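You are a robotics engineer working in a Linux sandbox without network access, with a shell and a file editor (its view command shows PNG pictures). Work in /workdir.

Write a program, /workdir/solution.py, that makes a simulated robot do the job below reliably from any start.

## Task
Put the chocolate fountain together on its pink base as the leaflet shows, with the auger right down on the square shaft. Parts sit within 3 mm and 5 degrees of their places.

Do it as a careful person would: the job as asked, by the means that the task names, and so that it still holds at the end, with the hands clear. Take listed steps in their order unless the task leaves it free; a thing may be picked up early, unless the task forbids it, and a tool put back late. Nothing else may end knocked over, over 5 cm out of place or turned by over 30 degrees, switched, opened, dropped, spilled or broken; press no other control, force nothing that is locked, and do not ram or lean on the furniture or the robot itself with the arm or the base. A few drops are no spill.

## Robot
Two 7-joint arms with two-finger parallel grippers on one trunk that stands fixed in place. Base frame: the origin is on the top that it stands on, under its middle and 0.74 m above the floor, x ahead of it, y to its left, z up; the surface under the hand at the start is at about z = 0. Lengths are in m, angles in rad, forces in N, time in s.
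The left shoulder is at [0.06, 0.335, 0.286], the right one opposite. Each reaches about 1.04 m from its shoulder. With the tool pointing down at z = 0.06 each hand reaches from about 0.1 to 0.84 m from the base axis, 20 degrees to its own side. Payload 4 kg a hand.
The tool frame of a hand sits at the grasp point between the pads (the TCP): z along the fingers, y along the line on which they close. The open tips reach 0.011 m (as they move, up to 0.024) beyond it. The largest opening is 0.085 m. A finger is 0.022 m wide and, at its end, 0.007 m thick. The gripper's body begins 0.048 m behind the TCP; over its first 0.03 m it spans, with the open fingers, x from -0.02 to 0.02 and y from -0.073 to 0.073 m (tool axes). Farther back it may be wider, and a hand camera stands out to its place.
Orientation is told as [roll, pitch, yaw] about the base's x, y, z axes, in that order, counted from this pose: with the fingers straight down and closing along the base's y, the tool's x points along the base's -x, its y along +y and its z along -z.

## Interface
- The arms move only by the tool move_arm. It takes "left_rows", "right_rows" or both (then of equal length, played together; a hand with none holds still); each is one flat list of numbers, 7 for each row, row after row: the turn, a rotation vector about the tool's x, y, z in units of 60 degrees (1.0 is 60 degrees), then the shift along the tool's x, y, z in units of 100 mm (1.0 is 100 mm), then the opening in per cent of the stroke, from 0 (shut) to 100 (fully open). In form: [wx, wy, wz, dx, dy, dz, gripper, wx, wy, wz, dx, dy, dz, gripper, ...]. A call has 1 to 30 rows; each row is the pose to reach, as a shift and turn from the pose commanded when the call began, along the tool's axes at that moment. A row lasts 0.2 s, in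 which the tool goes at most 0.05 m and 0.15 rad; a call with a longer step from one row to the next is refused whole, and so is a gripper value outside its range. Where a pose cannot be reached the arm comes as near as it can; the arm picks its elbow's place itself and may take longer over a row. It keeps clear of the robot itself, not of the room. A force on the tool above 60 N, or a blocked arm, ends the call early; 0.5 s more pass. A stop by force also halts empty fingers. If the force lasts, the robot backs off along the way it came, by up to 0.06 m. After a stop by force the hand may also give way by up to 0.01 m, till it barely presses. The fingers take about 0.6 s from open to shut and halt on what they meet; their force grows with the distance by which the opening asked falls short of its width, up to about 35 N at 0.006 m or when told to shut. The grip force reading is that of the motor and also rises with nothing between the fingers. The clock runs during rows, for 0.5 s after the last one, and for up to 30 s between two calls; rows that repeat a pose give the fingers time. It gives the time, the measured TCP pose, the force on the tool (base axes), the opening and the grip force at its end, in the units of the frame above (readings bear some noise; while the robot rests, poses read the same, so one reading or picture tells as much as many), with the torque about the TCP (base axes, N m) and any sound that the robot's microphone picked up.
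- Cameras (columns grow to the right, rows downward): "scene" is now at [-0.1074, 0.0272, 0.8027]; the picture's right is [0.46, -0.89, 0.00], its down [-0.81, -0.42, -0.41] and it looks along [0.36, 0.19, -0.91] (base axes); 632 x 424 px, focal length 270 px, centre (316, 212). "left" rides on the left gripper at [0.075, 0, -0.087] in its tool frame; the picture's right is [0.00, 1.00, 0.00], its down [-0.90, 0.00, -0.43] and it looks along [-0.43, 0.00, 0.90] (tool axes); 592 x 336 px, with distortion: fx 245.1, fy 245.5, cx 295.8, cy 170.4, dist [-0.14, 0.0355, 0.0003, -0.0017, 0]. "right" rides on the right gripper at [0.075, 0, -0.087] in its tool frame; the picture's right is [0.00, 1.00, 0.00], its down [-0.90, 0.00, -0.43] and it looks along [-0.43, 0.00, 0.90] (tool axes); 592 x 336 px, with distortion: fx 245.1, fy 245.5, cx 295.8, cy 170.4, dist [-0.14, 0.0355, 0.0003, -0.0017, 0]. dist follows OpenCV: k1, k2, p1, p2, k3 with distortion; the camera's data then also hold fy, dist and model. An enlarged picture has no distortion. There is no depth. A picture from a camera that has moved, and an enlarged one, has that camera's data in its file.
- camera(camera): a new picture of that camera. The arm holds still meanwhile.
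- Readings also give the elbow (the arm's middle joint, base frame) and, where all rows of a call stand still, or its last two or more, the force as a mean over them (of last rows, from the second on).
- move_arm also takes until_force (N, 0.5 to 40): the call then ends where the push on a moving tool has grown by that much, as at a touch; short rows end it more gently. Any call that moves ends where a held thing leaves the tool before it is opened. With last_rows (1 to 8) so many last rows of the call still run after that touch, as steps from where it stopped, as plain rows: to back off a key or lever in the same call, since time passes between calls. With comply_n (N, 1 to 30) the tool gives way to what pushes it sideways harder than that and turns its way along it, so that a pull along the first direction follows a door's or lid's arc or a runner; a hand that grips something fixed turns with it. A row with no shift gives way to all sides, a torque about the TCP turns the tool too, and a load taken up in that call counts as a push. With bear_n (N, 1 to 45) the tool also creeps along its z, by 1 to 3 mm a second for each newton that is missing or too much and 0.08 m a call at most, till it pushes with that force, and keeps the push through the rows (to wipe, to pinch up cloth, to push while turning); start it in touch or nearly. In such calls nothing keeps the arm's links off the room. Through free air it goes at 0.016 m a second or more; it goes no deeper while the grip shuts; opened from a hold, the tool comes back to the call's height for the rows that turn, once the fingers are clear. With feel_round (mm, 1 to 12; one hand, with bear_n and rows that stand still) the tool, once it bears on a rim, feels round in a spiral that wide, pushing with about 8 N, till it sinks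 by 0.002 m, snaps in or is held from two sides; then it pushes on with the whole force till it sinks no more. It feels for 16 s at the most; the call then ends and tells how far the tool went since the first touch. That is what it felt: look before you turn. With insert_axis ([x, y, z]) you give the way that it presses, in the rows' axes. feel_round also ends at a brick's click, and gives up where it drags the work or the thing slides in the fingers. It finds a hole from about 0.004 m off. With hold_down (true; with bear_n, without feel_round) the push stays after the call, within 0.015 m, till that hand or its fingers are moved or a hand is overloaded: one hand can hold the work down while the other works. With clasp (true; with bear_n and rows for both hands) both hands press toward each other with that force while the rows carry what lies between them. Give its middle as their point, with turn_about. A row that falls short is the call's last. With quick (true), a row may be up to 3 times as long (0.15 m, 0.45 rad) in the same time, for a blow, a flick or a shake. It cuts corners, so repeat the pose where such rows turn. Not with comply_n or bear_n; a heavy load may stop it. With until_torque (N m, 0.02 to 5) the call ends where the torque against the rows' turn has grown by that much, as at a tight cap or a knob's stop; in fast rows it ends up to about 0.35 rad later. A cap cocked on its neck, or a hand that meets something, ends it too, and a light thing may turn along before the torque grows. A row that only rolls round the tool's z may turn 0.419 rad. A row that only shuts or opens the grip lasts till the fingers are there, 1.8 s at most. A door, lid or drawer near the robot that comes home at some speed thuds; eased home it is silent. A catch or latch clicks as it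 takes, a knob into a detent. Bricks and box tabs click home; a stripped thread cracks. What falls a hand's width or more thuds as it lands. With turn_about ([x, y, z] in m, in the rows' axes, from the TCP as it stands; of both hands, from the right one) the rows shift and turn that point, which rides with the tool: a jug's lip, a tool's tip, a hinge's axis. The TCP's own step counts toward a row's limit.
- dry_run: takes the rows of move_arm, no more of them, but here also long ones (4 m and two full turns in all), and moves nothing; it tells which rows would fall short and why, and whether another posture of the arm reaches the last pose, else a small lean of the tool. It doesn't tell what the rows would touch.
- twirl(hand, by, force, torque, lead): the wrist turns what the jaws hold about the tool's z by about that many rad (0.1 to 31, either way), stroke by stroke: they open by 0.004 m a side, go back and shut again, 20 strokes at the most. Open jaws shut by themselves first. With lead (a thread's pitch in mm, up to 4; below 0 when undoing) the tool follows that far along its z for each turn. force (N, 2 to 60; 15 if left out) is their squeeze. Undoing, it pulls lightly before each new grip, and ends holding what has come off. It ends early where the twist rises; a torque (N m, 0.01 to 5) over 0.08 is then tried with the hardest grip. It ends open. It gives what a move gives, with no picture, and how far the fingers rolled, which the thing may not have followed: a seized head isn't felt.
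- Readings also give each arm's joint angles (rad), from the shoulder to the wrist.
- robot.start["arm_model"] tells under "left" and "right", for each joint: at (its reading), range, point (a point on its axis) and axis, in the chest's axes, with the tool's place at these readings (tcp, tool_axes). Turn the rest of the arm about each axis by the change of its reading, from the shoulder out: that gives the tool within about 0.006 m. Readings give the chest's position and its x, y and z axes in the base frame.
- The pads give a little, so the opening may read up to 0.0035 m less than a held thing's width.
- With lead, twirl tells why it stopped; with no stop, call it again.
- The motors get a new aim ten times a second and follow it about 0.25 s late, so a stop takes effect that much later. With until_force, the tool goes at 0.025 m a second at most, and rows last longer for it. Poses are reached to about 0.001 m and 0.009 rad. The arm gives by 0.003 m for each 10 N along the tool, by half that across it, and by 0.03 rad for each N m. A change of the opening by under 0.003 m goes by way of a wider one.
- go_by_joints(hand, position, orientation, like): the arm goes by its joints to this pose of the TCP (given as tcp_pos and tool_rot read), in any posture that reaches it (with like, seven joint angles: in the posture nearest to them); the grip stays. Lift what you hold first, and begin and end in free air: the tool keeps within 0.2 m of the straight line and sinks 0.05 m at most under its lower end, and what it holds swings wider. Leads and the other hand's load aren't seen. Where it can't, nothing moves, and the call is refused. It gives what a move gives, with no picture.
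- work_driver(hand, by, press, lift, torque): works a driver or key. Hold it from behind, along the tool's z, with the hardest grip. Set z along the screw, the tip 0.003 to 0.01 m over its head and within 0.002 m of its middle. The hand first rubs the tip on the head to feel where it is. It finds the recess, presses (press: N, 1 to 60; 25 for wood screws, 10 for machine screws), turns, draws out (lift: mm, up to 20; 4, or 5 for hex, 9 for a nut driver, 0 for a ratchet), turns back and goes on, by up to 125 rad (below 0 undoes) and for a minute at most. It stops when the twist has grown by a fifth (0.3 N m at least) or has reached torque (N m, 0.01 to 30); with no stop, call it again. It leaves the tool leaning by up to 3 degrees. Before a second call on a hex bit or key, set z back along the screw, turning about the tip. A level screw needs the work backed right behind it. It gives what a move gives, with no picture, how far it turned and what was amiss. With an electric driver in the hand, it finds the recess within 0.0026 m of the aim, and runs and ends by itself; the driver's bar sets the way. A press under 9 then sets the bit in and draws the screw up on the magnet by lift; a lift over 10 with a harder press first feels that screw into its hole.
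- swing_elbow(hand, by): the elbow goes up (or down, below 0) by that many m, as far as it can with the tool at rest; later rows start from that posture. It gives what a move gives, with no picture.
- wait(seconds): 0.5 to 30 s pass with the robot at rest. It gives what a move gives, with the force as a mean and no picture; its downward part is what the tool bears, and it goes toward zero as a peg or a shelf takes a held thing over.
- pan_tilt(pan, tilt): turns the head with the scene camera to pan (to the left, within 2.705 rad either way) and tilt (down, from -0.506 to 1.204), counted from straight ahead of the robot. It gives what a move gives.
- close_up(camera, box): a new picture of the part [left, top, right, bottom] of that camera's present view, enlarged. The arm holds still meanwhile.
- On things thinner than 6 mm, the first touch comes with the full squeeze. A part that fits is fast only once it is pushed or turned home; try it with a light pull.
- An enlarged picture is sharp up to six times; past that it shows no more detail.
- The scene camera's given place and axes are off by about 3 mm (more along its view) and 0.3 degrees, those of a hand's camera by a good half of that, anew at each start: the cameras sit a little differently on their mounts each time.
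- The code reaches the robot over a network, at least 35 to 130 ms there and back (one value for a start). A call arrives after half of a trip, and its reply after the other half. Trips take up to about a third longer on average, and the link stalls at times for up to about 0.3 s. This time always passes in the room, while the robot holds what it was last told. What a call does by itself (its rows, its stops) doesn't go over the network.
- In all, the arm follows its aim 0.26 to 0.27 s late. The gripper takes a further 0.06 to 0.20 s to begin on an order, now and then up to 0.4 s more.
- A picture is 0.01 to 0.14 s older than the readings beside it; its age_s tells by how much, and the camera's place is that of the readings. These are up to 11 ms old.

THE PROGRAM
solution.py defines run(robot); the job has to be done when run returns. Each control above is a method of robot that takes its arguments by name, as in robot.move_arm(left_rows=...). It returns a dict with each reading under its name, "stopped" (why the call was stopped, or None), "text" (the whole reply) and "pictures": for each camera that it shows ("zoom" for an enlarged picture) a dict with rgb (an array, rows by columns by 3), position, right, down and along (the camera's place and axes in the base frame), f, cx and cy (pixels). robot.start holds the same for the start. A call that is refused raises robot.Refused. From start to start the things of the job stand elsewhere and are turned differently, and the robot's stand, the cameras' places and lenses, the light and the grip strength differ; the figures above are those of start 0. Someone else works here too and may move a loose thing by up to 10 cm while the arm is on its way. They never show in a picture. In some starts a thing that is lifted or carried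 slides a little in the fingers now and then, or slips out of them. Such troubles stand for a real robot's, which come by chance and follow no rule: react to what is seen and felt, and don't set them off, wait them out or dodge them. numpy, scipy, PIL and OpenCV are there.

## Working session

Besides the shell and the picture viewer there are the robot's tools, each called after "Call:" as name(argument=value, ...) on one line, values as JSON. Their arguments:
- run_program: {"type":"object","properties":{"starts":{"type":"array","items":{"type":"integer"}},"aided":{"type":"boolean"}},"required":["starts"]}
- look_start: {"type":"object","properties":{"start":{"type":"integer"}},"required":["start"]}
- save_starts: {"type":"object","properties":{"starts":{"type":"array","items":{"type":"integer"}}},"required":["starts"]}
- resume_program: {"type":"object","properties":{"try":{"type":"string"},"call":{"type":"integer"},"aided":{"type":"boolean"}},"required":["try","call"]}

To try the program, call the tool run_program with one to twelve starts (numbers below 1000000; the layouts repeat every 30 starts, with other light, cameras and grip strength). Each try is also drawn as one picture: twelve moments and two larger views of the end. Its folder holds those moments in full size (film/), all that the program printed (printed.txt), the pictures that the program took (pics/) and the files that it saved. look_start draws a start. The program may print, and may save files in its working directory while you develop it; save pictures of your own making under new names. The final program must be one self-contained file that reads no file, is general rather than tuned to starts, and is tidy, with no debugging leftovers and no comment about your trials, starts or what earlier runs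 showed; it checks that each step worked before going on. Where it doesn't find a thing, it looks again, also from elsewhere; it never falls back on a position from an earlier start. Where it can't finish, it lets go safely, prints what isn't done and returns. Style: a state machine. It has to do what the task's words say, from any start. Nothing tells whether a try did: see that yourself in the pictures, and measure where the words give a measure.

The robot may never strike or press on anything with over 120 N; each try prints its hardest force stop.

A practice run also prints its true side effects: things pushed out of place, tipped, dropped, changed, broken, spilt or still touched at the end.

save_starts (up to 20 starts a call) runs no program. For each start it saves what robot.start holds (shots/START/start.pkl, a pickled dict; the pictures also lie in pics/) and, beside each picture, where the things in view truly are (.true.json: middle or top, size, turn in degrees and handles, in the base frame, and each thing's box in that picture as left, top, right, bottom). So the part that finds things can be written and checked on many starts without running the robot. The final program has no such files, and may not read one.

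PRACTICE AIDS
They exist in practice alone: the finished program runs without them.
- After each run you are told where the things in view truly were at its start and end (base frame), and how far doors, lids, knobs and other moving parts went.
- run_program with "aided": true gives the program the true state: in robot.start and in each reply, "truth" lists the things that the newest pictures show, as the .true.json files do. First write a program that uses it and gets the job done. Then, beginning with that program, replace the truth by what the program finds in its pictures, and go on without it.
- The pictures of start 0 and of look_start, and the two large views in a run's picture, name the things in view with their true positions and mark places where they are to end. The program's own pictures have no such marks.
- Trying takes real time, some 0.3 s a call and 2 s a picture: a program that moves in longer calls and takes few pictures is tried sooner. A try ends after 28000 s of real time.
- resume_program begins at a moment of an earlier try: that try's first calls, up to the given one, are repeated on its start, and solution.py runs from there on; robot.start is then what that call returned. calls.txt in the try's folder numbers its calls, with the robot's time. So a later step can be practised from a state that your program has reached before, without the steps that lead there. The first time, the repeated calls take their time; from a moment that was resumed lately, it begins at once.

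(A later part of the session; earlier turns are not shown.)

```bash
cd /workdir && ls && cat src/a_base.py src/b_parts.py
```

```text
dev
pics
runs
shots
solution.py
src
start0
"""Put the chocolate fountain together on its pink base, in the leaflet's order.

Every part is a solid of revolution with a few ribs, so it is found and measured by fitting the
edges of its model to the pictures. A planner picks hand, grasp and posture for each part, and a
state machine fetches it, lowers it by touch and checks that it sits.
Lengths are in m and angles in rad; only the parts' drawings are written in mm.
"""
from dataclasses import dataclass
from functools import lru_cache

import cv2
import numpy as np
from scipy.optimize import least_squares
from scipy.sparse.csgraph import shortest_path
from scipy.spatial.transform import Rotation

MM = 1e-3
DEG = np.pi / 180
HANDS = ("left", "right")
UP = np.array([0.0, 0.0, 1.0])
FINGERS_DOWN = np.diag([-1.0, 1.0, -1.0])


def other(hand):
    return HANDS[1 - HANDS.index(hand)]


class GiveUp(Exception):
    """The job cannot go on."""


# ---------------------------------------------------------------- frames

def turn(vector):
    """Rotation matrices for rotation vectors of any leading shape."""
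    vector = np.asarray(vector, float)
    return Rotation.from_rotvec(vector.reshape(-1, 3)).as_matrix().reshape(vector.shape + (3,))


def turn_of(matrix):
    return Rotation.from_matrix(matrix.reshape(-1, 3, 3)).as_rotvec().reshape(matrix.shape[:-1])


def about_z(angle):
    return turn(np.multiply.outer(angle, UP))


def frame(place=(0, 0, 0), axes=np.eye(3)):
    place, axes = np.asarray(place, float), np.asarray(axes, float)
    pose = np.zeros(np.broadcast_shapes(place.shape[:-1], axes.shape[:-2]) + (4, 4))
    pose[..., :3, :3], pose[..., :3, 3], pose[..., 3, 3] = axes, place, 1
    return pose


def upright(x, y, z=0.0, yaw=0.0):
    return frame(np.stack(np.broadcast_arrays(x, y, z), -1), about_z(yaw))


def shifted(pose, by):
    return frame(pose[..., :3, 3] + by, pose[..., :3, :3])


def carry(pose, points):
    return points @ np.swapaxes(pose[..., :3, :3], -1, -2) + pose[..., None, :3, 3]


def local(pose, points):
    return (points - pose[..., None, :3, 3]) @ pose[..., :3, :3]


def blend(start, end, share):
    """The pose that lies the given share of the way from one pose to another."""
    swing = turn_of(start[:3, :3].T @ end[:3, :3])
    return frame(start[:3, 3] + np.multiply.outer(share, end[:3, 3] - start[:3, 3]),
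                 start[:3, :3] @ turn(np.multiply.outer(share, swing)))


def yaw_of(pose):
    return np.arctan2(pose[..., 1, 0] - pose[..., 0, 1], pose[..., 0, 0] + pose[..., 1, 1])


def lean_of(pose):
    return np.arccos(np.clip(pose[2, 2], -1, 1))


def apart(one, other):
    return np.linalg.norm(one[:2, 3] - other[:2, 3])


def offset(one, other):
    """How far and by what angle two poses differ."""
    return np.linalg.norm(one[:3, 3] - other[:3, 3]), np.linalg.norm(turn_of(one[:3, :3].T @ other[:3, :3]))


def wrap(angle, period=2 * np.pi):
    return (angle + period / 2) % period - period / 2


def unit(vectors):
    return vectors / (np.linalg.norm(vectors, axis=-1, keepdims=True) + 1e-12)


def polar(radius, angle, height):
    return np.stack(np.broadcast_arrays(radius * np.cos(angle), radius * np.sin(angle), height), -1)


# ---------------------------------------------------------------- the parts

CELL = 0.25
AURA = 130


def lookup(image, columns, rows):
    return image[np.clip(rows + 0.5, 0, image.shape[0] - 1).astype(np.int32),
                 np.clip(columns + 0.5, 0, image.shape[1] - 1).astype(np.int32)]


def stroke(corners, step=1.0):
    """Points along a line through the corners (mm), and its direction at each."""
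    corners = np.asarray(corners, float)
    points, ways = [], []
    for start, end in zip(corners, corners[1:]):
        count = max(1, round(np.linalg.norm(end - start) / step))
        points.append(start + np.outer((np.arange(count) + 0.5) / count, end - start))
        ways.append(np.tile(unit(end - start), (count, 1)))
    return np.vstack(points), np.vstack(ways)


def section_map(outline, size):
    cells = np.zeros(size, np.uint8)
    cv2.fillPoly(cells, [np.round((np.array(outline) / CELL - 0.5) * 16).astype(np.int32)], 1, shift=4)
    return cells.astype(bool)


@dataclass
class Ribs:
    """What breaks a part's roundness: count equal features, with the edges of one of them."""
    count: int
    lines: list
    section: list = None
    covers: object = None


@dataclass(eq=False)
class Part:
    """A solid of revolution: its half section (r, z), the circles and walls that show as edges."""
    name: str
    section: list
    rings: list
    walls: list
    ribs: Ribs = None

    def __post_init__(self):
        corners = np.array(self.section + (self.ribs and self.ribs.section or []), float)
        self.radius, self.height = corners.max(0) * MM
        self.period = 2 * np.pi / self.ribs.count if self.ribs else 0.0
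        size = (corners.max(0)[::-1] / CELL + 2).astype(int)
        self.body = section_map(self.section, size)
        self.rib_body = section_map(self.ribs.section, size) if self.ribs and self.ribs.section else None
        air = np.ones((round(self.height / MM) + 2 * AURA, round(self.radius / MM) + AURA), np.uint8)
        for outline in filter(None, (self.section, self.ribs and self.ribs.section)):
            cv2.fillPoly(air, [np.rint(np.add(outline, (0, AURA))).astype(np.int32)], 0)
        self.aura = cv2.distanceTransform(air, cv2.DIST_L2, cv2.DIST_MASK_PRECISE) * MM
        hull = cv2.approxPolyDP(cv2.convexHull(corners.astype(np.float32)), 2, True)[:, 0]
        self.skin = np.vstack([polar(r, np.linspace(0, 2 * np.pi, 1 + int(r / 4.5), endpoint=False), z)
                               for r, z in np.vstack([hull, stroke(np.vstack([hull, hull[:1]]), 40)[0]])]) * MM

    def middle(self, pose):
        return pose[..., :3, 3] + pose[..., :3, 2] * self.height / 2

    def distance(self, points):
        """How far points in the part's frame are from it, with its ribs taken as going all round."""
        return lookup(self.aura, np.hypot(points[..., 0], points[..., 1]) / MM, points[..., 2] / MM + AURA)

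    def contains(self, points):
        x, y, z = np.moveaxis(points / MM, -1, 0)
        r = np.hypot(x, y)
        row, column = np.floor(z / CELL).astype(int), (r / CELL).astype(int)
        near = (row >= 0) & (row < self.body.shape[0]) & (column < self.body.shape[1])
        inside = np.zeros(r.shape, bool)
        inside[near] = self.body[row[near], column[near]]
        if self.rib_body is not None:
            near[near] = self.rib_body[row[near], column[near]]
            inside[near] |= self.ribs.covers(r[near], wrap(np.arctan2(y[near], x[near]), self.period), z[near])
        return inside

    def hides(self, points, eye, skip=0.0):
        """Whether the part stands between points and an eye, all in its own frame."""
        way = unit(eye - points)
        flat = np.maximum((way[:, :2] ** 2).sum(1), 1e-9)
        middle = -(points[:, :2] * way[:, :2]).sum(1) / flat
        spread = middle ** 2 - ((points[:, :2] ** 2).sum(1) - self.radius ** 2) / flat
        half = np.sqrt(np.maximum(spread, 0))
        ends = np.sort((np.array([[0], [self.height]]) - points[:, 2]) / (way[:, 2] + 1e-9), 0)
        first = np.maximum(np.maximum(middle - half, ends[0]), skip)
        last = np.minimum(middle + half, ends[1])
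        hidden = np.zeros(len(points), bool)
        rays = np.flatnonzero((spread > 0) & (last > first))
        if len(rays):
            steps = np.linspace(first[rays], last[rays], int((last - first)[rays].max() / (0.8 * MM)) + 2)
            hidden[rays] = self.contains(points[rays] + steps[..., None] * way[rays]).any(0)
        return hidden

    def edges(self, eye, step):
        """The edge points that an eye sees, their directions, and which belong to the ribs."""
        step, (x, y, z) = step / MM, eye / MM
        points, ways = [], []
        for r, height in self.rings:
            angle = np.linspace(0, 2 * np.pi, max(10, int(2 * np.pi * r / step)), endpoint=False)
            points.append(polar(r, angle, height))
            ways.append(polar(1, angle + np.pi / 2, 0))
        for wall in self.walls:
            at, along = stroke(wall, step)
            cosine = (at[:, 0] + along[:, 0] * (z - at[:, 1]) / along[:, 1]) / (np.hypot(x, y) + 1e-9)
            at, along, cosine = (v[abs(cosine) < 1] for v in (at, along, cosine))
            for side in (1, -1):
                angle = np.arctan2(y, x) + side * np.arccos(cosine)
                points.append(polar(at[:, 0], angle, at[:, 1]))
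                ways.append(polar(along[:, 0], angle, along[:, 1]))
        round_count = sum(map(len, points))
        for line in self.ribs.lines if self.ribs else ():
            at, along = stroke(line, step)
            for axes in about_z(np.arange(self.ribs.count) * self.period):
                points.append(at @ axes.T)
                ways.append(along @ axes.T)
        points, ways = np.vstack(points) * MM, np.vstack(ways)
        ribbed = np.arange(len(points)) >= round_count
        sight = unit(eye - points)
        across = np.cross(sight, ways)
        aside = 0.45 * MM * unit(across)
        seen = ~(self.hides(points + aside, eye, 0.7 * MM) & self.hides(points - aside, eye, 0.7 * MM))
        seen &= np.linalg.norm(across, axis=1) > 0.25
        return points[seen], ways[seen], ribbed[seen]


def arc(radius, half, height, count=4):
    return list(polar(radius, np.linspace(-half, half, count), height))


def tier(name, rim, collar, bore, top):
    shoulder = top - 12
    angle = np.linspace(0, 87, 13) * DEG
    dome = list(zip(collar + (rim - collar) * np.cos(angle), 2 + (shoulder - 1.5) * np.sin(angle)))
    section = [(rim, 0)] + dome + [(collar, shoulder), (collar, top), (bore, top), (bore, shoulder - 1.5), (rim - 12, 10),
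                                   (rim - 2, 0)]
    return Part(name, section, [(rim, 0), (collar, top), (bore, top), (bore, shoulder - 1.5)],
                [dome, [(collar, shoulder), (collar, top)]])


def shaft():
    lines = [[(4, 4, 69), (4, 4, 81)], [(4, -4, 81), (4, 4, 81), (2.2, 2.2, 84), (2.2, -2.2, 84)]]
    return Ribs(4, lines, [(0, 69), (5.7, 69), (5.7, 81), (3.1, 84), (0, 84)],
                lambda r, angle, z: r * np.cos(angle) < np.interp(z, (81, 84), (4, 2.2)))


def lugs(inner=26.3, outer=30.3, half=15 * DEG, foot=2.6, top=19.5):
    lines = [arc(outer, half, top), arc(inner, half, top)]
    for side in (half, -half):
        lines += [polar(np.array([outer, outer, inner, inner]), side, np.array([foot, top, top, foot]))]
    return Ribs(4, lines, [(inner, foot), (outer, foot), (outer, top), (inner, top)],
                lambda r, angle, z: abs(angle) < half)


def flights(outer=13.0, pitch=17.2, foot=19.0, turns=6.5, thick=1.2):
    angle = np.linspace(0, 2 * np.pi * turns, 200)
    height = foot + pitch * angle / (2 * np.pi)
    top = height[-1] + thick
    lines = [polar(outer, angle, height + rise) for rise in (0, thick)] + [polar(np.array([5, outer]), angle[-1], top)]
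    return Ribs(1, lines, [(4, foot), (outer, foot), (outer, top), (4, top)],
                lambda r, angle, z: (z - foot - pitch * angle / (2 * np.pi)) % pitch < thick)


def windows(radius=24.7, size=4.5, height=7.0):
    angle = np.linspace(0, 2 * np.pi, 11)
    return Ribs(4, [polar(radius, size * np.cos(angle) / radius, height + size * np.sin(angle))])


def fins(half=1.1):
    section = [(7.5, 0), (19.5, 0), (21.5, 3), (21.5, 4.5), (7.5, 7.5)]
    lines = [[(r, side, z) for r, z in section] for side in (half, -half)]
    return Ribs(6, lines + [[(21.5, -half, 4), (21.5, half, 4)]], section,
                lambda r, angle, z: r * abs(np.sin(angle)) < half)


BASE = Part("base", [(0, 0), (70, 0), (70, 8), (66.2, 50), (60, 56.4), (8.8, 56.4), (8.8, 68), (7.4, 69.4), (0, 69.4)],
            [(66.2, 50), (60, 56.4), (8.8, 56.4), (7.4, 69.4)], [[(70, 8), (66.2, 50)], [(8.8, 56.4), (8.8, 68)]], shaft())
BASIN = Part("basin", [(9.3, 0), (68, 0), (82.7, 35.8), (79.7, 35.8), (66, 2.6), (12.4, 2.6), (12.4, 11.7), (9.3, 11.7)],
             [(82.7, 35.8), (79.7, 35.8), (68, 0), (66, 2.6), (12.4, 11.7), (9.3, 11.7)], [[(68, 0), (82.7, 35.8)]], lugs())
AUGER = Part("auger", [(0, 0), (13, 0), (13, 3), (8.8, 4), (8.8, 17), (4.7, 18), (4.7, 139), (2.6, 143), (2.6, 164),
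                       (1.2, 166), (0, 166)], [(13, 0), (13, 3), (2.6, 164), (1.2, 166)],
             [[(8.8, 4), (8.8, 17)], [(4.7, 18), (4.7, 139), (2.6, 143), (2.6, 164)]], flights())
STOREYS = [(24.7, 0, 62), (22.7, 62, 96), (20.3, 96, 129), (18.0, 129, 155)]
TOWER = Part("tower", [(15, 0)] + [(r, z) for r, low, high in STOREYS for z in (low, high - 1)] + [(17.3, 155), (15, 155)],
             [(24.7, 0), (15, 155), (17.3, 155)] + [(r, high - 1) for r, low, high in STOREYS[:3]],
             [[(r, low), (r, high - 1)] for r, low, high in STOREYS], windows())
LARGE = tier("large tier", 58.1, 26.4, 23.3, 35)
MIDDLE = tier("middle tier", 47.6, 23.9, 20.9, 32)
SMALL = tier("small tier", 36.6, 21.4, 18.4, 29)
CROWN = Part("crown", [(18.5, 0), (21.8, 0), (21.8, 9.5), (24.9, 12.6), (27.6, 28), (25, 28), (22.3, 11.5), (14.4, 11.5),
                       (14.4, 9.5), (18.5, 9.5)], [(27.6, 28), (25, 28), (22.3, 11.5), (14.4, 11.5), (21.8, 0), (24.9, 12.6)],
             [[(21.8, 0), (21.8, 9.5)], [(24.9, 12.6), (27.6, 28)]])
STABILISER = Part("stabiliser", [(0, 0), (8, 0), (8, 29.5), (4.5, 33), (0, 33)], [(8, 29.5), (4.5, 33)],
                  [[(8, 0), (8, 29.5)]], fins())
PARTS = (BASE, BASIN, AUGER, TOWER, LARGE, MIDDLE, SMALL, CROWN, STABILISER)


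@dataclass(frozen=True)
class Step:
    """One step of the leaflet. Heights are in mm; seat and entry are those of the part's foot above the table."""
    part: Part
    seat: float          # where it ends
    entry: float         # where it begins to slip over what is there already
    width: float         # between the fingers
    fingertip: float     # the fingers' lowest point above the part's foot
    tilts: tuple         # the least, the best and the greatest angle (degrees) between fingers and axis


STEPS = (Step(BASIN, 56.4, 84, 60.6, 6.5, (0, 0, 45)),
         Step(AUGER, 69.4, 84, 26, 103, (0, 0, 90)),
         Step(TOWER, 59, 235.4, 36, 131, (0, 0, 90)),
         Step(LARGE, 99, 235.4, 53, 24.5, (56, 62, 70)),
         Step(MIDDLE, 136, 235.4, 47, 21.5, (46, 55, 70)),
         Step(SMALL, 172, 235.4, 42.8, 18.5, (0, 0, 65)),
         Step(CROWN, 204.5, 235.4, 55.4, 12, (0, 0, 65)),
         Step(STABILISER, 216, 235.4, 16, 18, (0, 0, 65)))
```

```bash
cd /workdir && cat src/c_vision.py
```

```text
# ---------------------------------------------------------------- pictures

def camera_pose(data):
    return frame(data["position"], turn(turn_of(np.column_stack([data["right"], data["down"], data["along"]]))))


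class View:
    """A camera's geometry, corrected by what is known of its mount's error."""

    def __init__(self, data, given, mount):
        self.size = np.array(data["rgb"].shape[1::-1])
        self.focal = np.array([data["f"], data.get("fy", data["f"])], float)
        self.centre = np.array([data["cx"], data["cy"]]) - 0.5
        self.lens, self.given = data.get("dist"), given
        self.set_mount(mount)

    def set_mount(self, mount):
        self.pose = self.given @ frame(mount[:3], turn(mount[3:]))
        self.eye = self.pose[:3, 3]

    def project(self, points):
        seen = (points - self.eye) @ self.pose[:3, :3]
        flat = seen[..., :2] / np.maximum(seen[..., 2:], 1e-3)
        if self.lens is not None:
            k1, k2, p1, p2 = self.lens[:4]
            flat = np.clip(flat, -3, 3)
            x, y, r2 = flat[..., 0], flat[..., 1], (flat ** 2).sum(-1)
            flat = flat * (1 + k1 * r2 + k2 * r2 ** 2)[..., None] + np.stack(
                [2 * p1 * x * y + p2 * (r2 + 2 * x * x), 2 * p2 * x * y + p1 * (r2 + 2 * y * y)], -1)
        return self.centre + self.focal * flat

    def trace(self, poses, points, ways):
        """The pixels of a thing's edge points, and the edges' normals there."""
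        pixels = self.project(carry(poses, points))
        return pixels, unit(self.project(carry(poses, points + ways * 0.1 * MM)) - pixels)[..., ::-1] * (-1, 1)

    def shows(self, points, border=3):
        pixels = self.project(points)
        return ((pixels >= border) & (pixels < self.size - border)).all(-1)

    def grain(self, point):
        """How much of the world one pixel spans at a point."""
        return max((point - self.eye) @ self.pose[:3, 2], 0.02) / self.focal[0]


class Picture(View):
    def __init__(self, data, mount):
        super().__init__(data, camera_pose(data), mount)
        self.tones = cv2.GaussianBlur(np.log(data["rgb"].astype(np.float32) + 20), (0, 0), 0.7)
        green = cv2.GaussianBlur(np.log(data["rgb"] + np.float32(8)) @ np.float32((-0.7, 1, -0.3)), (0, 0), 1)
        self.hue = green - np.percentile(green, 90)
        self.green = np.clip((self.hue + 0.14) / 0.08, 0, 1)

    def table_at(self, points):
        """How much the picture looks like the green table at these points, from 0 to 1."""
        return lookup(self.green, *np.moveaxis(self.project(points), -1, 0))

    def sample(self, image, pixels):
        pixels = pixels.astype(np.float32)
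        return cv2.remap(image, pixels[..., 0], pixels[..., 1], cv2.INTER_LINEAR, borderMode=cv2.BORDER_REPLICATE)


def edge_field(tones, blur):
    """Each pixel's edge as a complex number: its sureness, at twice the angle of its normal."""
    slope = (cv2.Sobel(tones, cv2.CV_32F, 1, 0) + 1j * cv2.Sobel(tones, cv2.CV_32F, 0, 1)) / 8
    doubled = (slope * slope).mean(-1)
    doubled /= abs(doubled) + 0.015 ** 2
    return cv2.GaussianBlur(doubled.real, (0, 0), blur) + 1j * cv2.GaussianBlur(doubled.imag, (0, 0), blur)


class Edges:
    """A picture's edges, on a coarser scale."""

    def __init__(self, picture, shrink, blur):
        self.shrink = min(1.0, shrink)
        small = cv2.resize(picture.tones, None, fx=self.shrink, fy=self.shrink, interpolation=cv2.INTER_AREA)
        self.field = np.pad(edge_field(small, blur)[1:-1, 1:-1], 1)

    def agreement(self, pixels, normals):
        """From 1 where an edge with that normal runs through the pixel, to -1 where one runs across."""
        pixels = (pixels + 0.5) * self.shrink - 0.5
        return (lookup(self.field, pixels[..., 0], pixels[..., 1]) * (normals[..., 0] - 1j * normals[..., 1]) ** 2).real


@dataclass
class Fit:
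    """A part's pose in a picture, and the edge points (in the part's frame) that bear it out."""
    picture: Picture
    pose: np.ndarray
    match: float = 0.0
    cover: float = 0.0
    rib_match: float = 0.0
    points: np.ndarray = None
    normals: np.ndarray = None
    pixels: np.ndarray = None

    def misses(self, pose):
        return ((self.picture.project(carry(pose, self.points)) - self.pixels) * self.normals).sum(-1)


class Fitter:
    """Fits one part to one picture. hidden(points, eye) tells what other things cover."""

    def __init__(self, picture, part, pose, hidden):
        self.picture, self.part, self.hidden = picture, part, hidden
        self.grain = picture.grain(part.middle(pose))
        self.edges = Edges(picture, self.grain / (0.5 * MM), 0.7)

    def outline(self, pose, step):
        """The visible edge points, their normals in the picture, which are ribs, and the share in view."""
        points, ways, ribbed = self.part.edges(local(pose, self.picture.eye)[0], step)
        placed = carry(pose, points)
        seen = self.picture.shows(placed) & ~self.hidden(placed, self.picture.eye)
        return points[seen], self.picture.trace(pose, points[seen], ways[seen])[1], ribbed[seen], seen.mean()

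    def best_of(self, pose, changes, ribs_only=False):
        """Of the poses pose @ changes, the one whose edges agree best with the picture, and its score."""
        points, normals, ribbed, _ = self.outline(pose, max(2 * MM, self.part.radius / 12) if not ribs_only else MM)
        if ribs_only:
            points, normals = points[ribbed], normals[ribbed]
        scores = self.edges.agreement(self.picture.project(carry(pose @ changes, points)), normals).sum(-1) / (len(points) + 10)
        return scores.max(), pose @ changes[scores.argmax()]

    def search(self, pose, reach, turns=1):
        """The best pose on a grid across the part's axis, in so many turns about it."""
        step = max(0.7 * MM, self.grain)
        ticks = np.arange(-(reach // step), reach // step + 1) * step
        grid = upright(*(v.ravel() for v in np.meshgrid(ticks, ticks)))
        tries = [self.best_of(pose @ upright(0, 0, 0, k * self.part.period / turns), grid) for k in range(turns)]
        return max(tries, key=lambda found: found[0])[1]

    def search_turn(self, pose, turns=30):
        tries = [self.best_of(pose @ upright(0, 0, 0, yaw), np.eye(4)[None], True)
                 for yaw in np.arange(turns) * self.part.period / turns]
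        return max(tries, key=lambda found: found[0])[1]

    def edge_offsets(self, pixels, normals, reach):
        """How far along each normal the likeliest edge lies (pixels), and whether there is one."""
        span = int(reach * 1.5) + 2
        ticks = np.arange(-span - 1, span + 2.0)
        strip = sum(self.picture.sample(self.picture.tones, pixels[:, None] + ticks[:, None] * normals[:, None]
                                        + side * normals[:, None, ::-1] * (1, -1)) for side in (-1.5, 0, 1.5)) / 3
        slope = np.sqrt(((strip[:, 2:] - strip[:, :-2]) ** 2).mean(-1)) / 2
        before, here, after = slope[:, :-2], slope[:, 1:-1], slope[:, 2:]
        peak = (here > before) & (here >= after) & (here > 0.012) & (here > 0.2 * slope.max(1, keepdims=True))
        offset = ticks[2:-2] + 0.5 * (after - before) / np.maximum(2 * here - before - after, 1e-6)
        merit = peak * here / (here + 0.03) * np.exp(-0.5 * (offset / reach) ** 2)
        choice = np.arange(len(pixels)), merit.argmax(1)
        return offset[choice], merit[choice] > 0.02

    def refine(self, pose, slack, ribs=True, pivot=0.0):
        """Draws the model onto the edges. slack: how freely it may shift and turn about a height on its axis."""
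        slack = np.array(slack, float)
        free = np.flatnonzero(slack)
        hinge, back = pose @ upright(0, 0, pivot), upright(0, 0, -pivot)
        change = np.zeros(6)

        def posed(change):
            return hinge @ frame(change[..., :3], turn(change[..., 3:])) @ back

        for index, reach in enumerate((1.2, 1.0, 0.7, 0.5, 0.4, 0.3)):
            reach = max(reach * MM / self.grain, 1.0)
            if index % 3 == 0:
                points, normals, ribbed, cover = self.outline(posed(change), max(MM, 2 * self.grain))
                used = ~ribbed | ribs
                if used.sum() < 20:
                    return Fit(self.picture, pose)
            pixels = self.picture.project(carry(posed(change), points))
            offset, found = self.edge_offsets(pixels, normals, reach)
            moved = self.picture.project(carry(posed(change + 1e-5 * np.eye(6)[free]), points))
            slopes = ((moved - pixels) * normals).sum(-1).T / 1e-5
            stiffness, step = np.diag(slack[free] ** -2.0), np.zeros(len(free))
            for _ in range(4):
                weight = (found & used) / (1 + ((offset - slopes @ step) / (0.5 * reach)) ** 2) ** 2 / 4
                step = np.linalg.solve(slopes.T * weight @ slopes + stiffness,
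                                       slopes.T @ (weight * offset) - stiffness @ change[free])
            change[free] += step
        good = found & (abs(offset - slopes @ step) < max(0.35 * MM / self.grain, 0.8))
        sure = good * np.clip(self.edges.agreement(pixels, normals) * 3, 0, 1)
        kept = good & used
        return Fit(self.picture, posed(change), sure[used].mean(), cover, sure[ribbed].sum() / (ribbed.sum() + 5),
                   points[kept], normals[kept], (pixels + offset[:, None] * normals)[kept])

    def standing(self, pose, reach):
        """Fits the part as standing upright at the pose's height, within reach of it."""
        level = (0.01, 0.01, 0, 0, 0, 0)
        if self.part in (AUGER, STABILISER):
            pose = self.search(pose, reach, 8 if self.part is AUGER else 5)
            return self.refine(self.search(pose, MM, 16), level[:5] + (0.5,))
        fit = self.refine(self.search(pose, reach), level, ribs=False)
        if self.part.ribs and fit.match > 0.3:
            ribbed = self.refine(self.search_turn(fit.pose), (0, 0, 0, 0, 0, 0.1))
            fit.points = carry(np.linalg.inv(ribbed.pose) @ fit.pose, fit.points)
            fit.pose, fit.rib_match = ribbed.pose, ribbed.rib_match
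        return fit
```

```bash
cd /workdir && cat src/d_arm.py src/e_rig.py
```

```text
# ---------------------------------------------------------------- the arms and the room

STROKE = 0.085
PAD_HALF = 0.011
PAD_BALLS = 16
LINK_BALLS = 12


def tip_reach(opening):
    """How far beyond the TCP the fingers end; they grow longer as they shut."""
    return np.interp(opening, (0.026, 0.04, 0.055, 0.07, STROKE), (0.0225, 0.0215, 0.02, 0.0165, 0.011))


def hand_balls(opening):
    """Balls (x, y, z, radius) in the tool frame that fill pads, finger links, palm, camera and wrist."""
    half, tip = opening / 2, tip_reach(opening)
    balls = [(x, side * (half + 0.004), tip - back, 0.006)
             for side in (1, -1) for x in (0.006, -0.006) for back in (0.006, 0.016, 0.026, 0.036)]
    for side in (1, -1):
        balls += [(0, side * (half + 0.015), tip - 0.045, 0.016), (0, side * (half / 2 + 0.033), -0.06, 0.02),
                  (0, side * 0.04, -0.085, 0.021), (0, side * (half / 2 + 0.006), -0.06, 0.02),
                  (0.062, side * 0.03, -0.152, 0.023)]
    balls += [(0, 0, -0.073, 0.025), (-0.044, 0, -0.094, 0.017), (-0.044, 0, -0.11, 0.017), (0.085, 0, -0.099, 0.02),
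              (0.06, 0, -0.12, 0.016), (0.062, 0, -0.152, 0.023), (0, 0, -0.112, 0.041), (0, 0, -0.145, 0.045)]
    return np.array(balls + [(0, 0, -back, 0.053) for back in (0.185, 0.225, 0.265, 0.31)])


def grasps(step, yaw, tilt):
    """Tool poses in the part's frame, leaning by tilt with the camera uppermost."""
    axes = turn(np.multiply.outer(tilt, (0, 1, 0))) @ FINGERS_DOWN
    corner = polar(PAD_HALF * np.cos(2 * tilt), 0, step.fingertip * MM)
    return upright(0, 0, 0, yaw) @ frame(corner - axes @ (-PAD_HALF, 0, tip_reach(step.width * MM)), axes)


def backed(tool, by):
    return tool @ upright(0, 0, -by)


def dread(gap, wanted):
    """A cost that grows from nothing at the wanted gap to one at none, and is endless beyond."""
    return np.where(gap > 0, np.clip(1 - gap / wanted, 0, 1) ** 2, np.inf)


def from_line(points, start, end):
    way = np.subtract(end, start)
    share = np.clip((points - start) @ way / (way @ way), 0, 1)
    return np.linalg.norm(points - start - share[..., None] * way, axis=-1)


class Arm:
    """One arm's kinematics, for many postures at once."""

    def __init__(self, model, chest):
        self.rest = np.array(model["at"])
        self.low, self.high = np.transpose(model["range"])
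        self.axes, self.points = unit(np.array(model["axis"])), np.add(model["point"], chest)
        self.tool = frame(np.add(model["tcp"], chest), turn(turn_of(np.transpose(model["tool_axes"]))))
        self.foot = self.points[0] * (1, 1, 0)
        self.skews = np.cross(np.eye(3), self.axes[:, None])

    def forward(self, joints):
        """The tool's pose, and a point and the direction of each joint's axis."""
        angles = (joints - self.rest)[..., None, None]
        turns = np.eye(3) + np.sin(angles) * self.skews + (1 - np.cos(angles)) * (self.skews @ self.skews)
        axes, place = np.broadcast_to(np.eye(3), joints.shape[:-1] + (3, 3)), 0.0
        points, ways = [], []
        for index, point in enumerate(self.points):
            points.append(axes @ point + place)
            ways.append(axes @ self.axes[index])
            axes = axes @ turns[..., index, :, :]
            place = points[-1] - axes @ point
        return frame(place, axes) @ self.tool, np.stack(points, -2), np.stack(ways, -2)

    def solve(self, joints, goals, rounds):
        """Steps the postures toward tool poses with the least joint motion; also tells what is left over."""
        for _ in range(rounds):
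            tools, points, ways = self.forward(joints)
            place = tools[..., :3, 3]
            error = np.concatenate([3 * (goals[..., :3, 3] - place),
                                    turn_of(goals[..., :3, :3] @ np.swapaxes(tools[..., :3, :3], -1, -2))], -1)
            slopes = np.concatenate([3 * np.cross(ways, place[..., None, :] - points), ways], -1)
            square = np.swapaxes(slopes, -1, -2) @ slopes + 1e-3 * np.eye(6)
            step = (slopes @ np.linalg.solve(square, error[..., None]))[..., 0]
            step /= np.maximum(abs(step).max(-1, keepdims=True) / 0.5, 1)
            joints = np.clip(joints + step, self.low, self.high)
        return joints, np.linalg.norm(error, axis=-1)

    def track(self, joints, paths):
        """The postures along paths of tool poses, and whether each path can be followed."""
        postures, fine = [], True
        for goals in np.swapaxes(paths, 0, 1):
            joints, left = self.solve(joints, goals, 3)
            postures.append(joints)
            fine = fine & (left < 0.01)
        return np.stack(postures, 1), fine

    def freedom(self, joints):
        """How far a posture is from the nearest joint limit, and from a stretched elbow."""
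        return np.minimum(np.minimum(joints - self.low, self.high - joints).min(-1), joints[..., 3] - 0.3)

    def strain(self, postures):
        """The cost of paths that come near a joint limit or a straight wrist."""
        return 3 * dread(self.freedom(postures).min(1) - 0.08, 0.35) + dread(abs(postures[..., 5]).min(1) + 0.01, 0.5)

    def balls(self, joints, opening):
        """Centres and radii of the balls that fill the hand, the forearm and the upper arm."""
        tools, points, _ = self.forward(joints)
        hand = hand_balls(opening)
        shoulder, elbow, wrist = (points[..., None, index, :] for index in (1, 3, 5))
        share = np.linspace(0, 1, LINK_BALLS // 2, endpoint=False)[:, None]
        centres = [carry(tools, hand[:, :3]), elbow + share[::-1] * (wrist - elbow), shoulder + share * (elbow - shoulder)]
        return np.concatenate(centres, -2), np.append(hand[:, 3], np.full(LINK_BALLS, 0.06))


class Room:
    """What is known of the table and of what stands on it."""

    LEAFLET = np.array([(x, y, z) for x in (-0.21, 0.21) for y, z in ((-0.097, 0), (0.056, 0.265), (0.097, 0))])
    FACES = np.array([(1, 0, 0, 0.21), (-1, 0, 0, 0.21), (0, -0.866, 0.5, 0.085), (0, 0.988, 0.153, 0.096), (0, 0, 1, 0.265)])
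    POLE = (((0, 0, 0), (0, 0, 0.17), 0.065), ((0, 0, 0.14), (-0.13, 0, 0.78), 0.04), ((-0.15, 0, 0.8), (-0.1, 0, 0.8), 0.09))

    def __init__(self):
        self.ends = self.far = self.leaflet = None
        self.poses = {}

    def floor(self):
        """The height under which something not yet found may stand."""
        return 0.27 if self.leaflet is None else 0.17 if len(self.poses) < len(PARTS) else 0.0

    def from_leaflet(self, points):
        if self.leaflet is None:
            return np.ones(points.shape[:-1])
        return (local(self.leaflet, points) @ self.FACES[:, :3].T - self.FACES[:, 3]).max(-1)

    def from_parts(self, points, parts):
        gaps = np.ones(points.shape[:-1])
        for part in parts:
            gaps = np.minimum(gaps, part.distance(local(self.poses[part], points)))
        return gaps

    def distance(self, points, but=()):
        """From everything but the table top and the named parts. Either end of the table may meet a wall."""
        x, y, z = np.moveaxis(points, -1, 0)
        gaps = [y - self.ends[0] + 0.04, self.ends[1] + 0.04 - y, np.maximum(self.far + 0.03 - x, z - 0.33), x + 0.3,
                self.from_leaflet(points), self.from_parts(points, [part for part in self.poses if part not in but])]
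        return np.min(gaps + [from_line(points, start, end) - radius for start, end, radius in self.POLE], 0)

    def hides(self, points, eye, but=()):
        """Whether the leaflet, the pole or a known part stands between points and an eye."""
        hidden = np.zeros(len(points), bool)
        if self.leaflet is not None:
            start, end = (local(self.leaflet, v) @ self.FACES[:, :3].T - self.FACES[:, 3] - 0.004 for v in (points, eye))
            share = start / (start - end + 1e-12)
            hidden |= np.where(start > 0, np.where(end > 0, 2, share), 0).max(1) <= np.where(end > 0, share, 1).min(1)
        for part, pose in self.poses.items():
            if part not in but:
                hidden |= part.hides(local(pose, points), local(pose, eye)[0])
        return hidden


def behind_balls(points, eye, centres, radii):
    way = points - eye
    length = np.linalg.norm(way, axis=1, keepdims=True)
    along = way / length @ (centres - eye).T
    return ((((centres - eye) ** 2).sum(1) - along ** 2 < radii ** 2) & (along > radii) & (along < length)).any(1)


# ---------------------------------------------------------------- the controls

class Rig:
    """The robot's controls and readings, in terms of poses."""

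    def __init__(self, robot):
        self.robot, self.now = robot, dict(robot.start)
        self.arms = {hand: Arm(self.now["arm_model"][hand], self.now["chest position"]) for hand in HANDS}
        self.grips = dict.fromkeys(HANDS, 100.0)
        self.wholes = dict(self.now["pictures"])
        self.mounts = {camera: np.zeros(6) for camera in self.wholes}
        self.lenses = {hand: np.linalg.inv(self.tool(hand)) @ camera_pose(self.wholes[hand]) for hand in HANDS}

    def call(self, control, **arguments):
        reply = getattr(self.robot, control)(**arguments)
        self.now.update(reply)
        return reply

    def tool(self, hand):
        axes = Rotation.from_euler("xyz", self.now[hand + "_tool_rot"]).as_matrix() @ FINGERS_DOWN
        return frame(self.now[hand + "_tcp_pos"], axes)

    def joints(self, hand):
        return np.array(self.now[hand + "_joint angles"])

    def opening(self, hand):
        return self.now[hand + "_opening"]

    def force(self, hand):
        return np.array(self.now[hand + "_force"])

    def rows(self, hand, poses):
        steps = np.linalg.inv(self.tool(hand)) @ np.array(poses)
        table = [turn_of(steps[:, :3, :3]) / (60 * DEG), steps[:, :3, 3] * 10, np.full((len(steps), 1), self.grips[hand])]
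        return {hand + "_rows": np.hstack(table).ravel().tolist()}

    def play(self, hand, poses, **guard):
        """Runs one row for each pose, and tells whether all of them ran."""
        while len(poses):
            count = 1
            while count < min(30, len(poses)) and offset(self.tool(hand), poses[count])[1] < 2.6:
                count += 1
            if self.call("move_arm", **self.rows(hand, poses[:count]), **guard)["stopped"]:
                return False
            poses = poses[count:]
        return True

    def follow(self, hand, poses, pace=0.025, **guard):
        """Moves the tool through the poses at so much a row, and tells whether nothing stopped it."""
        rows = [self.tool(hand)]
        for pose in poses:
            distance, angle = offset(rows[-1], pose)
            count = max(1, int(np.ceil(max(distance / pace, angle / min(0.13, 6 * pace)))))
            rows += list(blend(rows[-1], pose, np.arange(1, count + 1) / count))
        return self.play(hand, rows[1:], **guard)

    def settle(self, hand, pose, point=(0, 0, 0), within=0.4 * MM):
        """Corrects the tool's pose till a point that rides with it is in place."""
        for _ in range(4):
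            miss = np.linalg.norm(carry(self.tool(hand), np.array([point])) - carry(pose, np.array([point])))
            if miss < within and offset(self.tool(hand), pose)[1] < 0.006:
                break
            self.follow(hand, [pose], 0.008)

    def reaches(self, hand, poses):
        """Whether the arm's own controller can follow the poses from where it stands."""
        picks = np.unique(np.linspace(0, len(poses) - 1, 30).round().astype(int))
        return "fall short" not in self.robot.dry_run(**self.rows(hand, np.array(poses)[picks]))["text"]

    def grip(self, hand, opening):
        self.grips[hand] = float(np.clip(100 * opening / STROKE, 0, 100))
        self.play(hand, [self.tool(hand)] * 2)

    def swing(self, hand, goal, splits=3):
        """Goes straight in the joints to a posture, in stretches that keep the tool near a straight line."""
        start = self.joints(hand)
        tools = self.arms[hand].forward(np.linspace(start, goal, 11))[0]
        places = tools[:, :3, 3]
        direct = (np.linalg.norm(places - np.linspace(places[0], places[-1], 11), axis=1).max() < 0.08
                  and places[:, 2].min() > places[[0, -1], 2].min() - 0.025 and abs(goal - start)[:6].max() < 1.3)
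        if direct or not splits:
            angles = Rotation.from_matrix(tools[-1, :3, :3] @ FINGERS_DOWN).as_euler("xyz")
            try:
                reply = self.call("go_by_joints", hand=hand, position=places[-1].tolist(),
                                  orientation=angles.tolist(), like=goal.tolist())
                return not reply["stopped"] and abs(self.joints(hand) - goal).max() < 0.3
            except self.robot.Refused:
                if not splits:
                    return False
        return self.swing(hand, (start + goal) / 2, splits - 1) and self.swing(hand, goal, splits - 1)

    def view(self, camera):
        """The camera's present geometry, without taking a picture."""
        given = self.tool(camera) @ self.lenses[camera] if camera in HANDS else camera_pose(self.wholes[camera])
        return View(self.wholes[camera], given, self.mounts[camera])

    def picture(self, camera):
        self.wholes[camera] = self.call("camera", camera=camera)["pictures"][camera]
        return Picture(self.wholes[camera], self.mounts[camera])

    def turn_head(self, pan, tilt):
        self.call("pan_tilt", pan=float(pan), tilt=float(tilt))
        return self.picture("scene")

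    def zoom(self, camera, points):
        """An enlarged picture that takes in the points."""
        view = self.view(camera)
        view.set_mount(np.zeros(6))
        pixels = np.clip(view.project(points), 0, view.size)
        size = view.size * np.clip(((np.ptp(pixels, axis=0) + 8) / view.size).max(), 1 / 6, 1)
        corner = np.clip((pixels.min(0) + pixels.max(0) - size) / 2, 0, view.size - size)
        box = np.append(corner, corner + size).round().astype(int).tolist()
        return Picture(self.call("close_up", camera=camera, box=box)["pictures"]["zoom"], self.mounts[camera])
```

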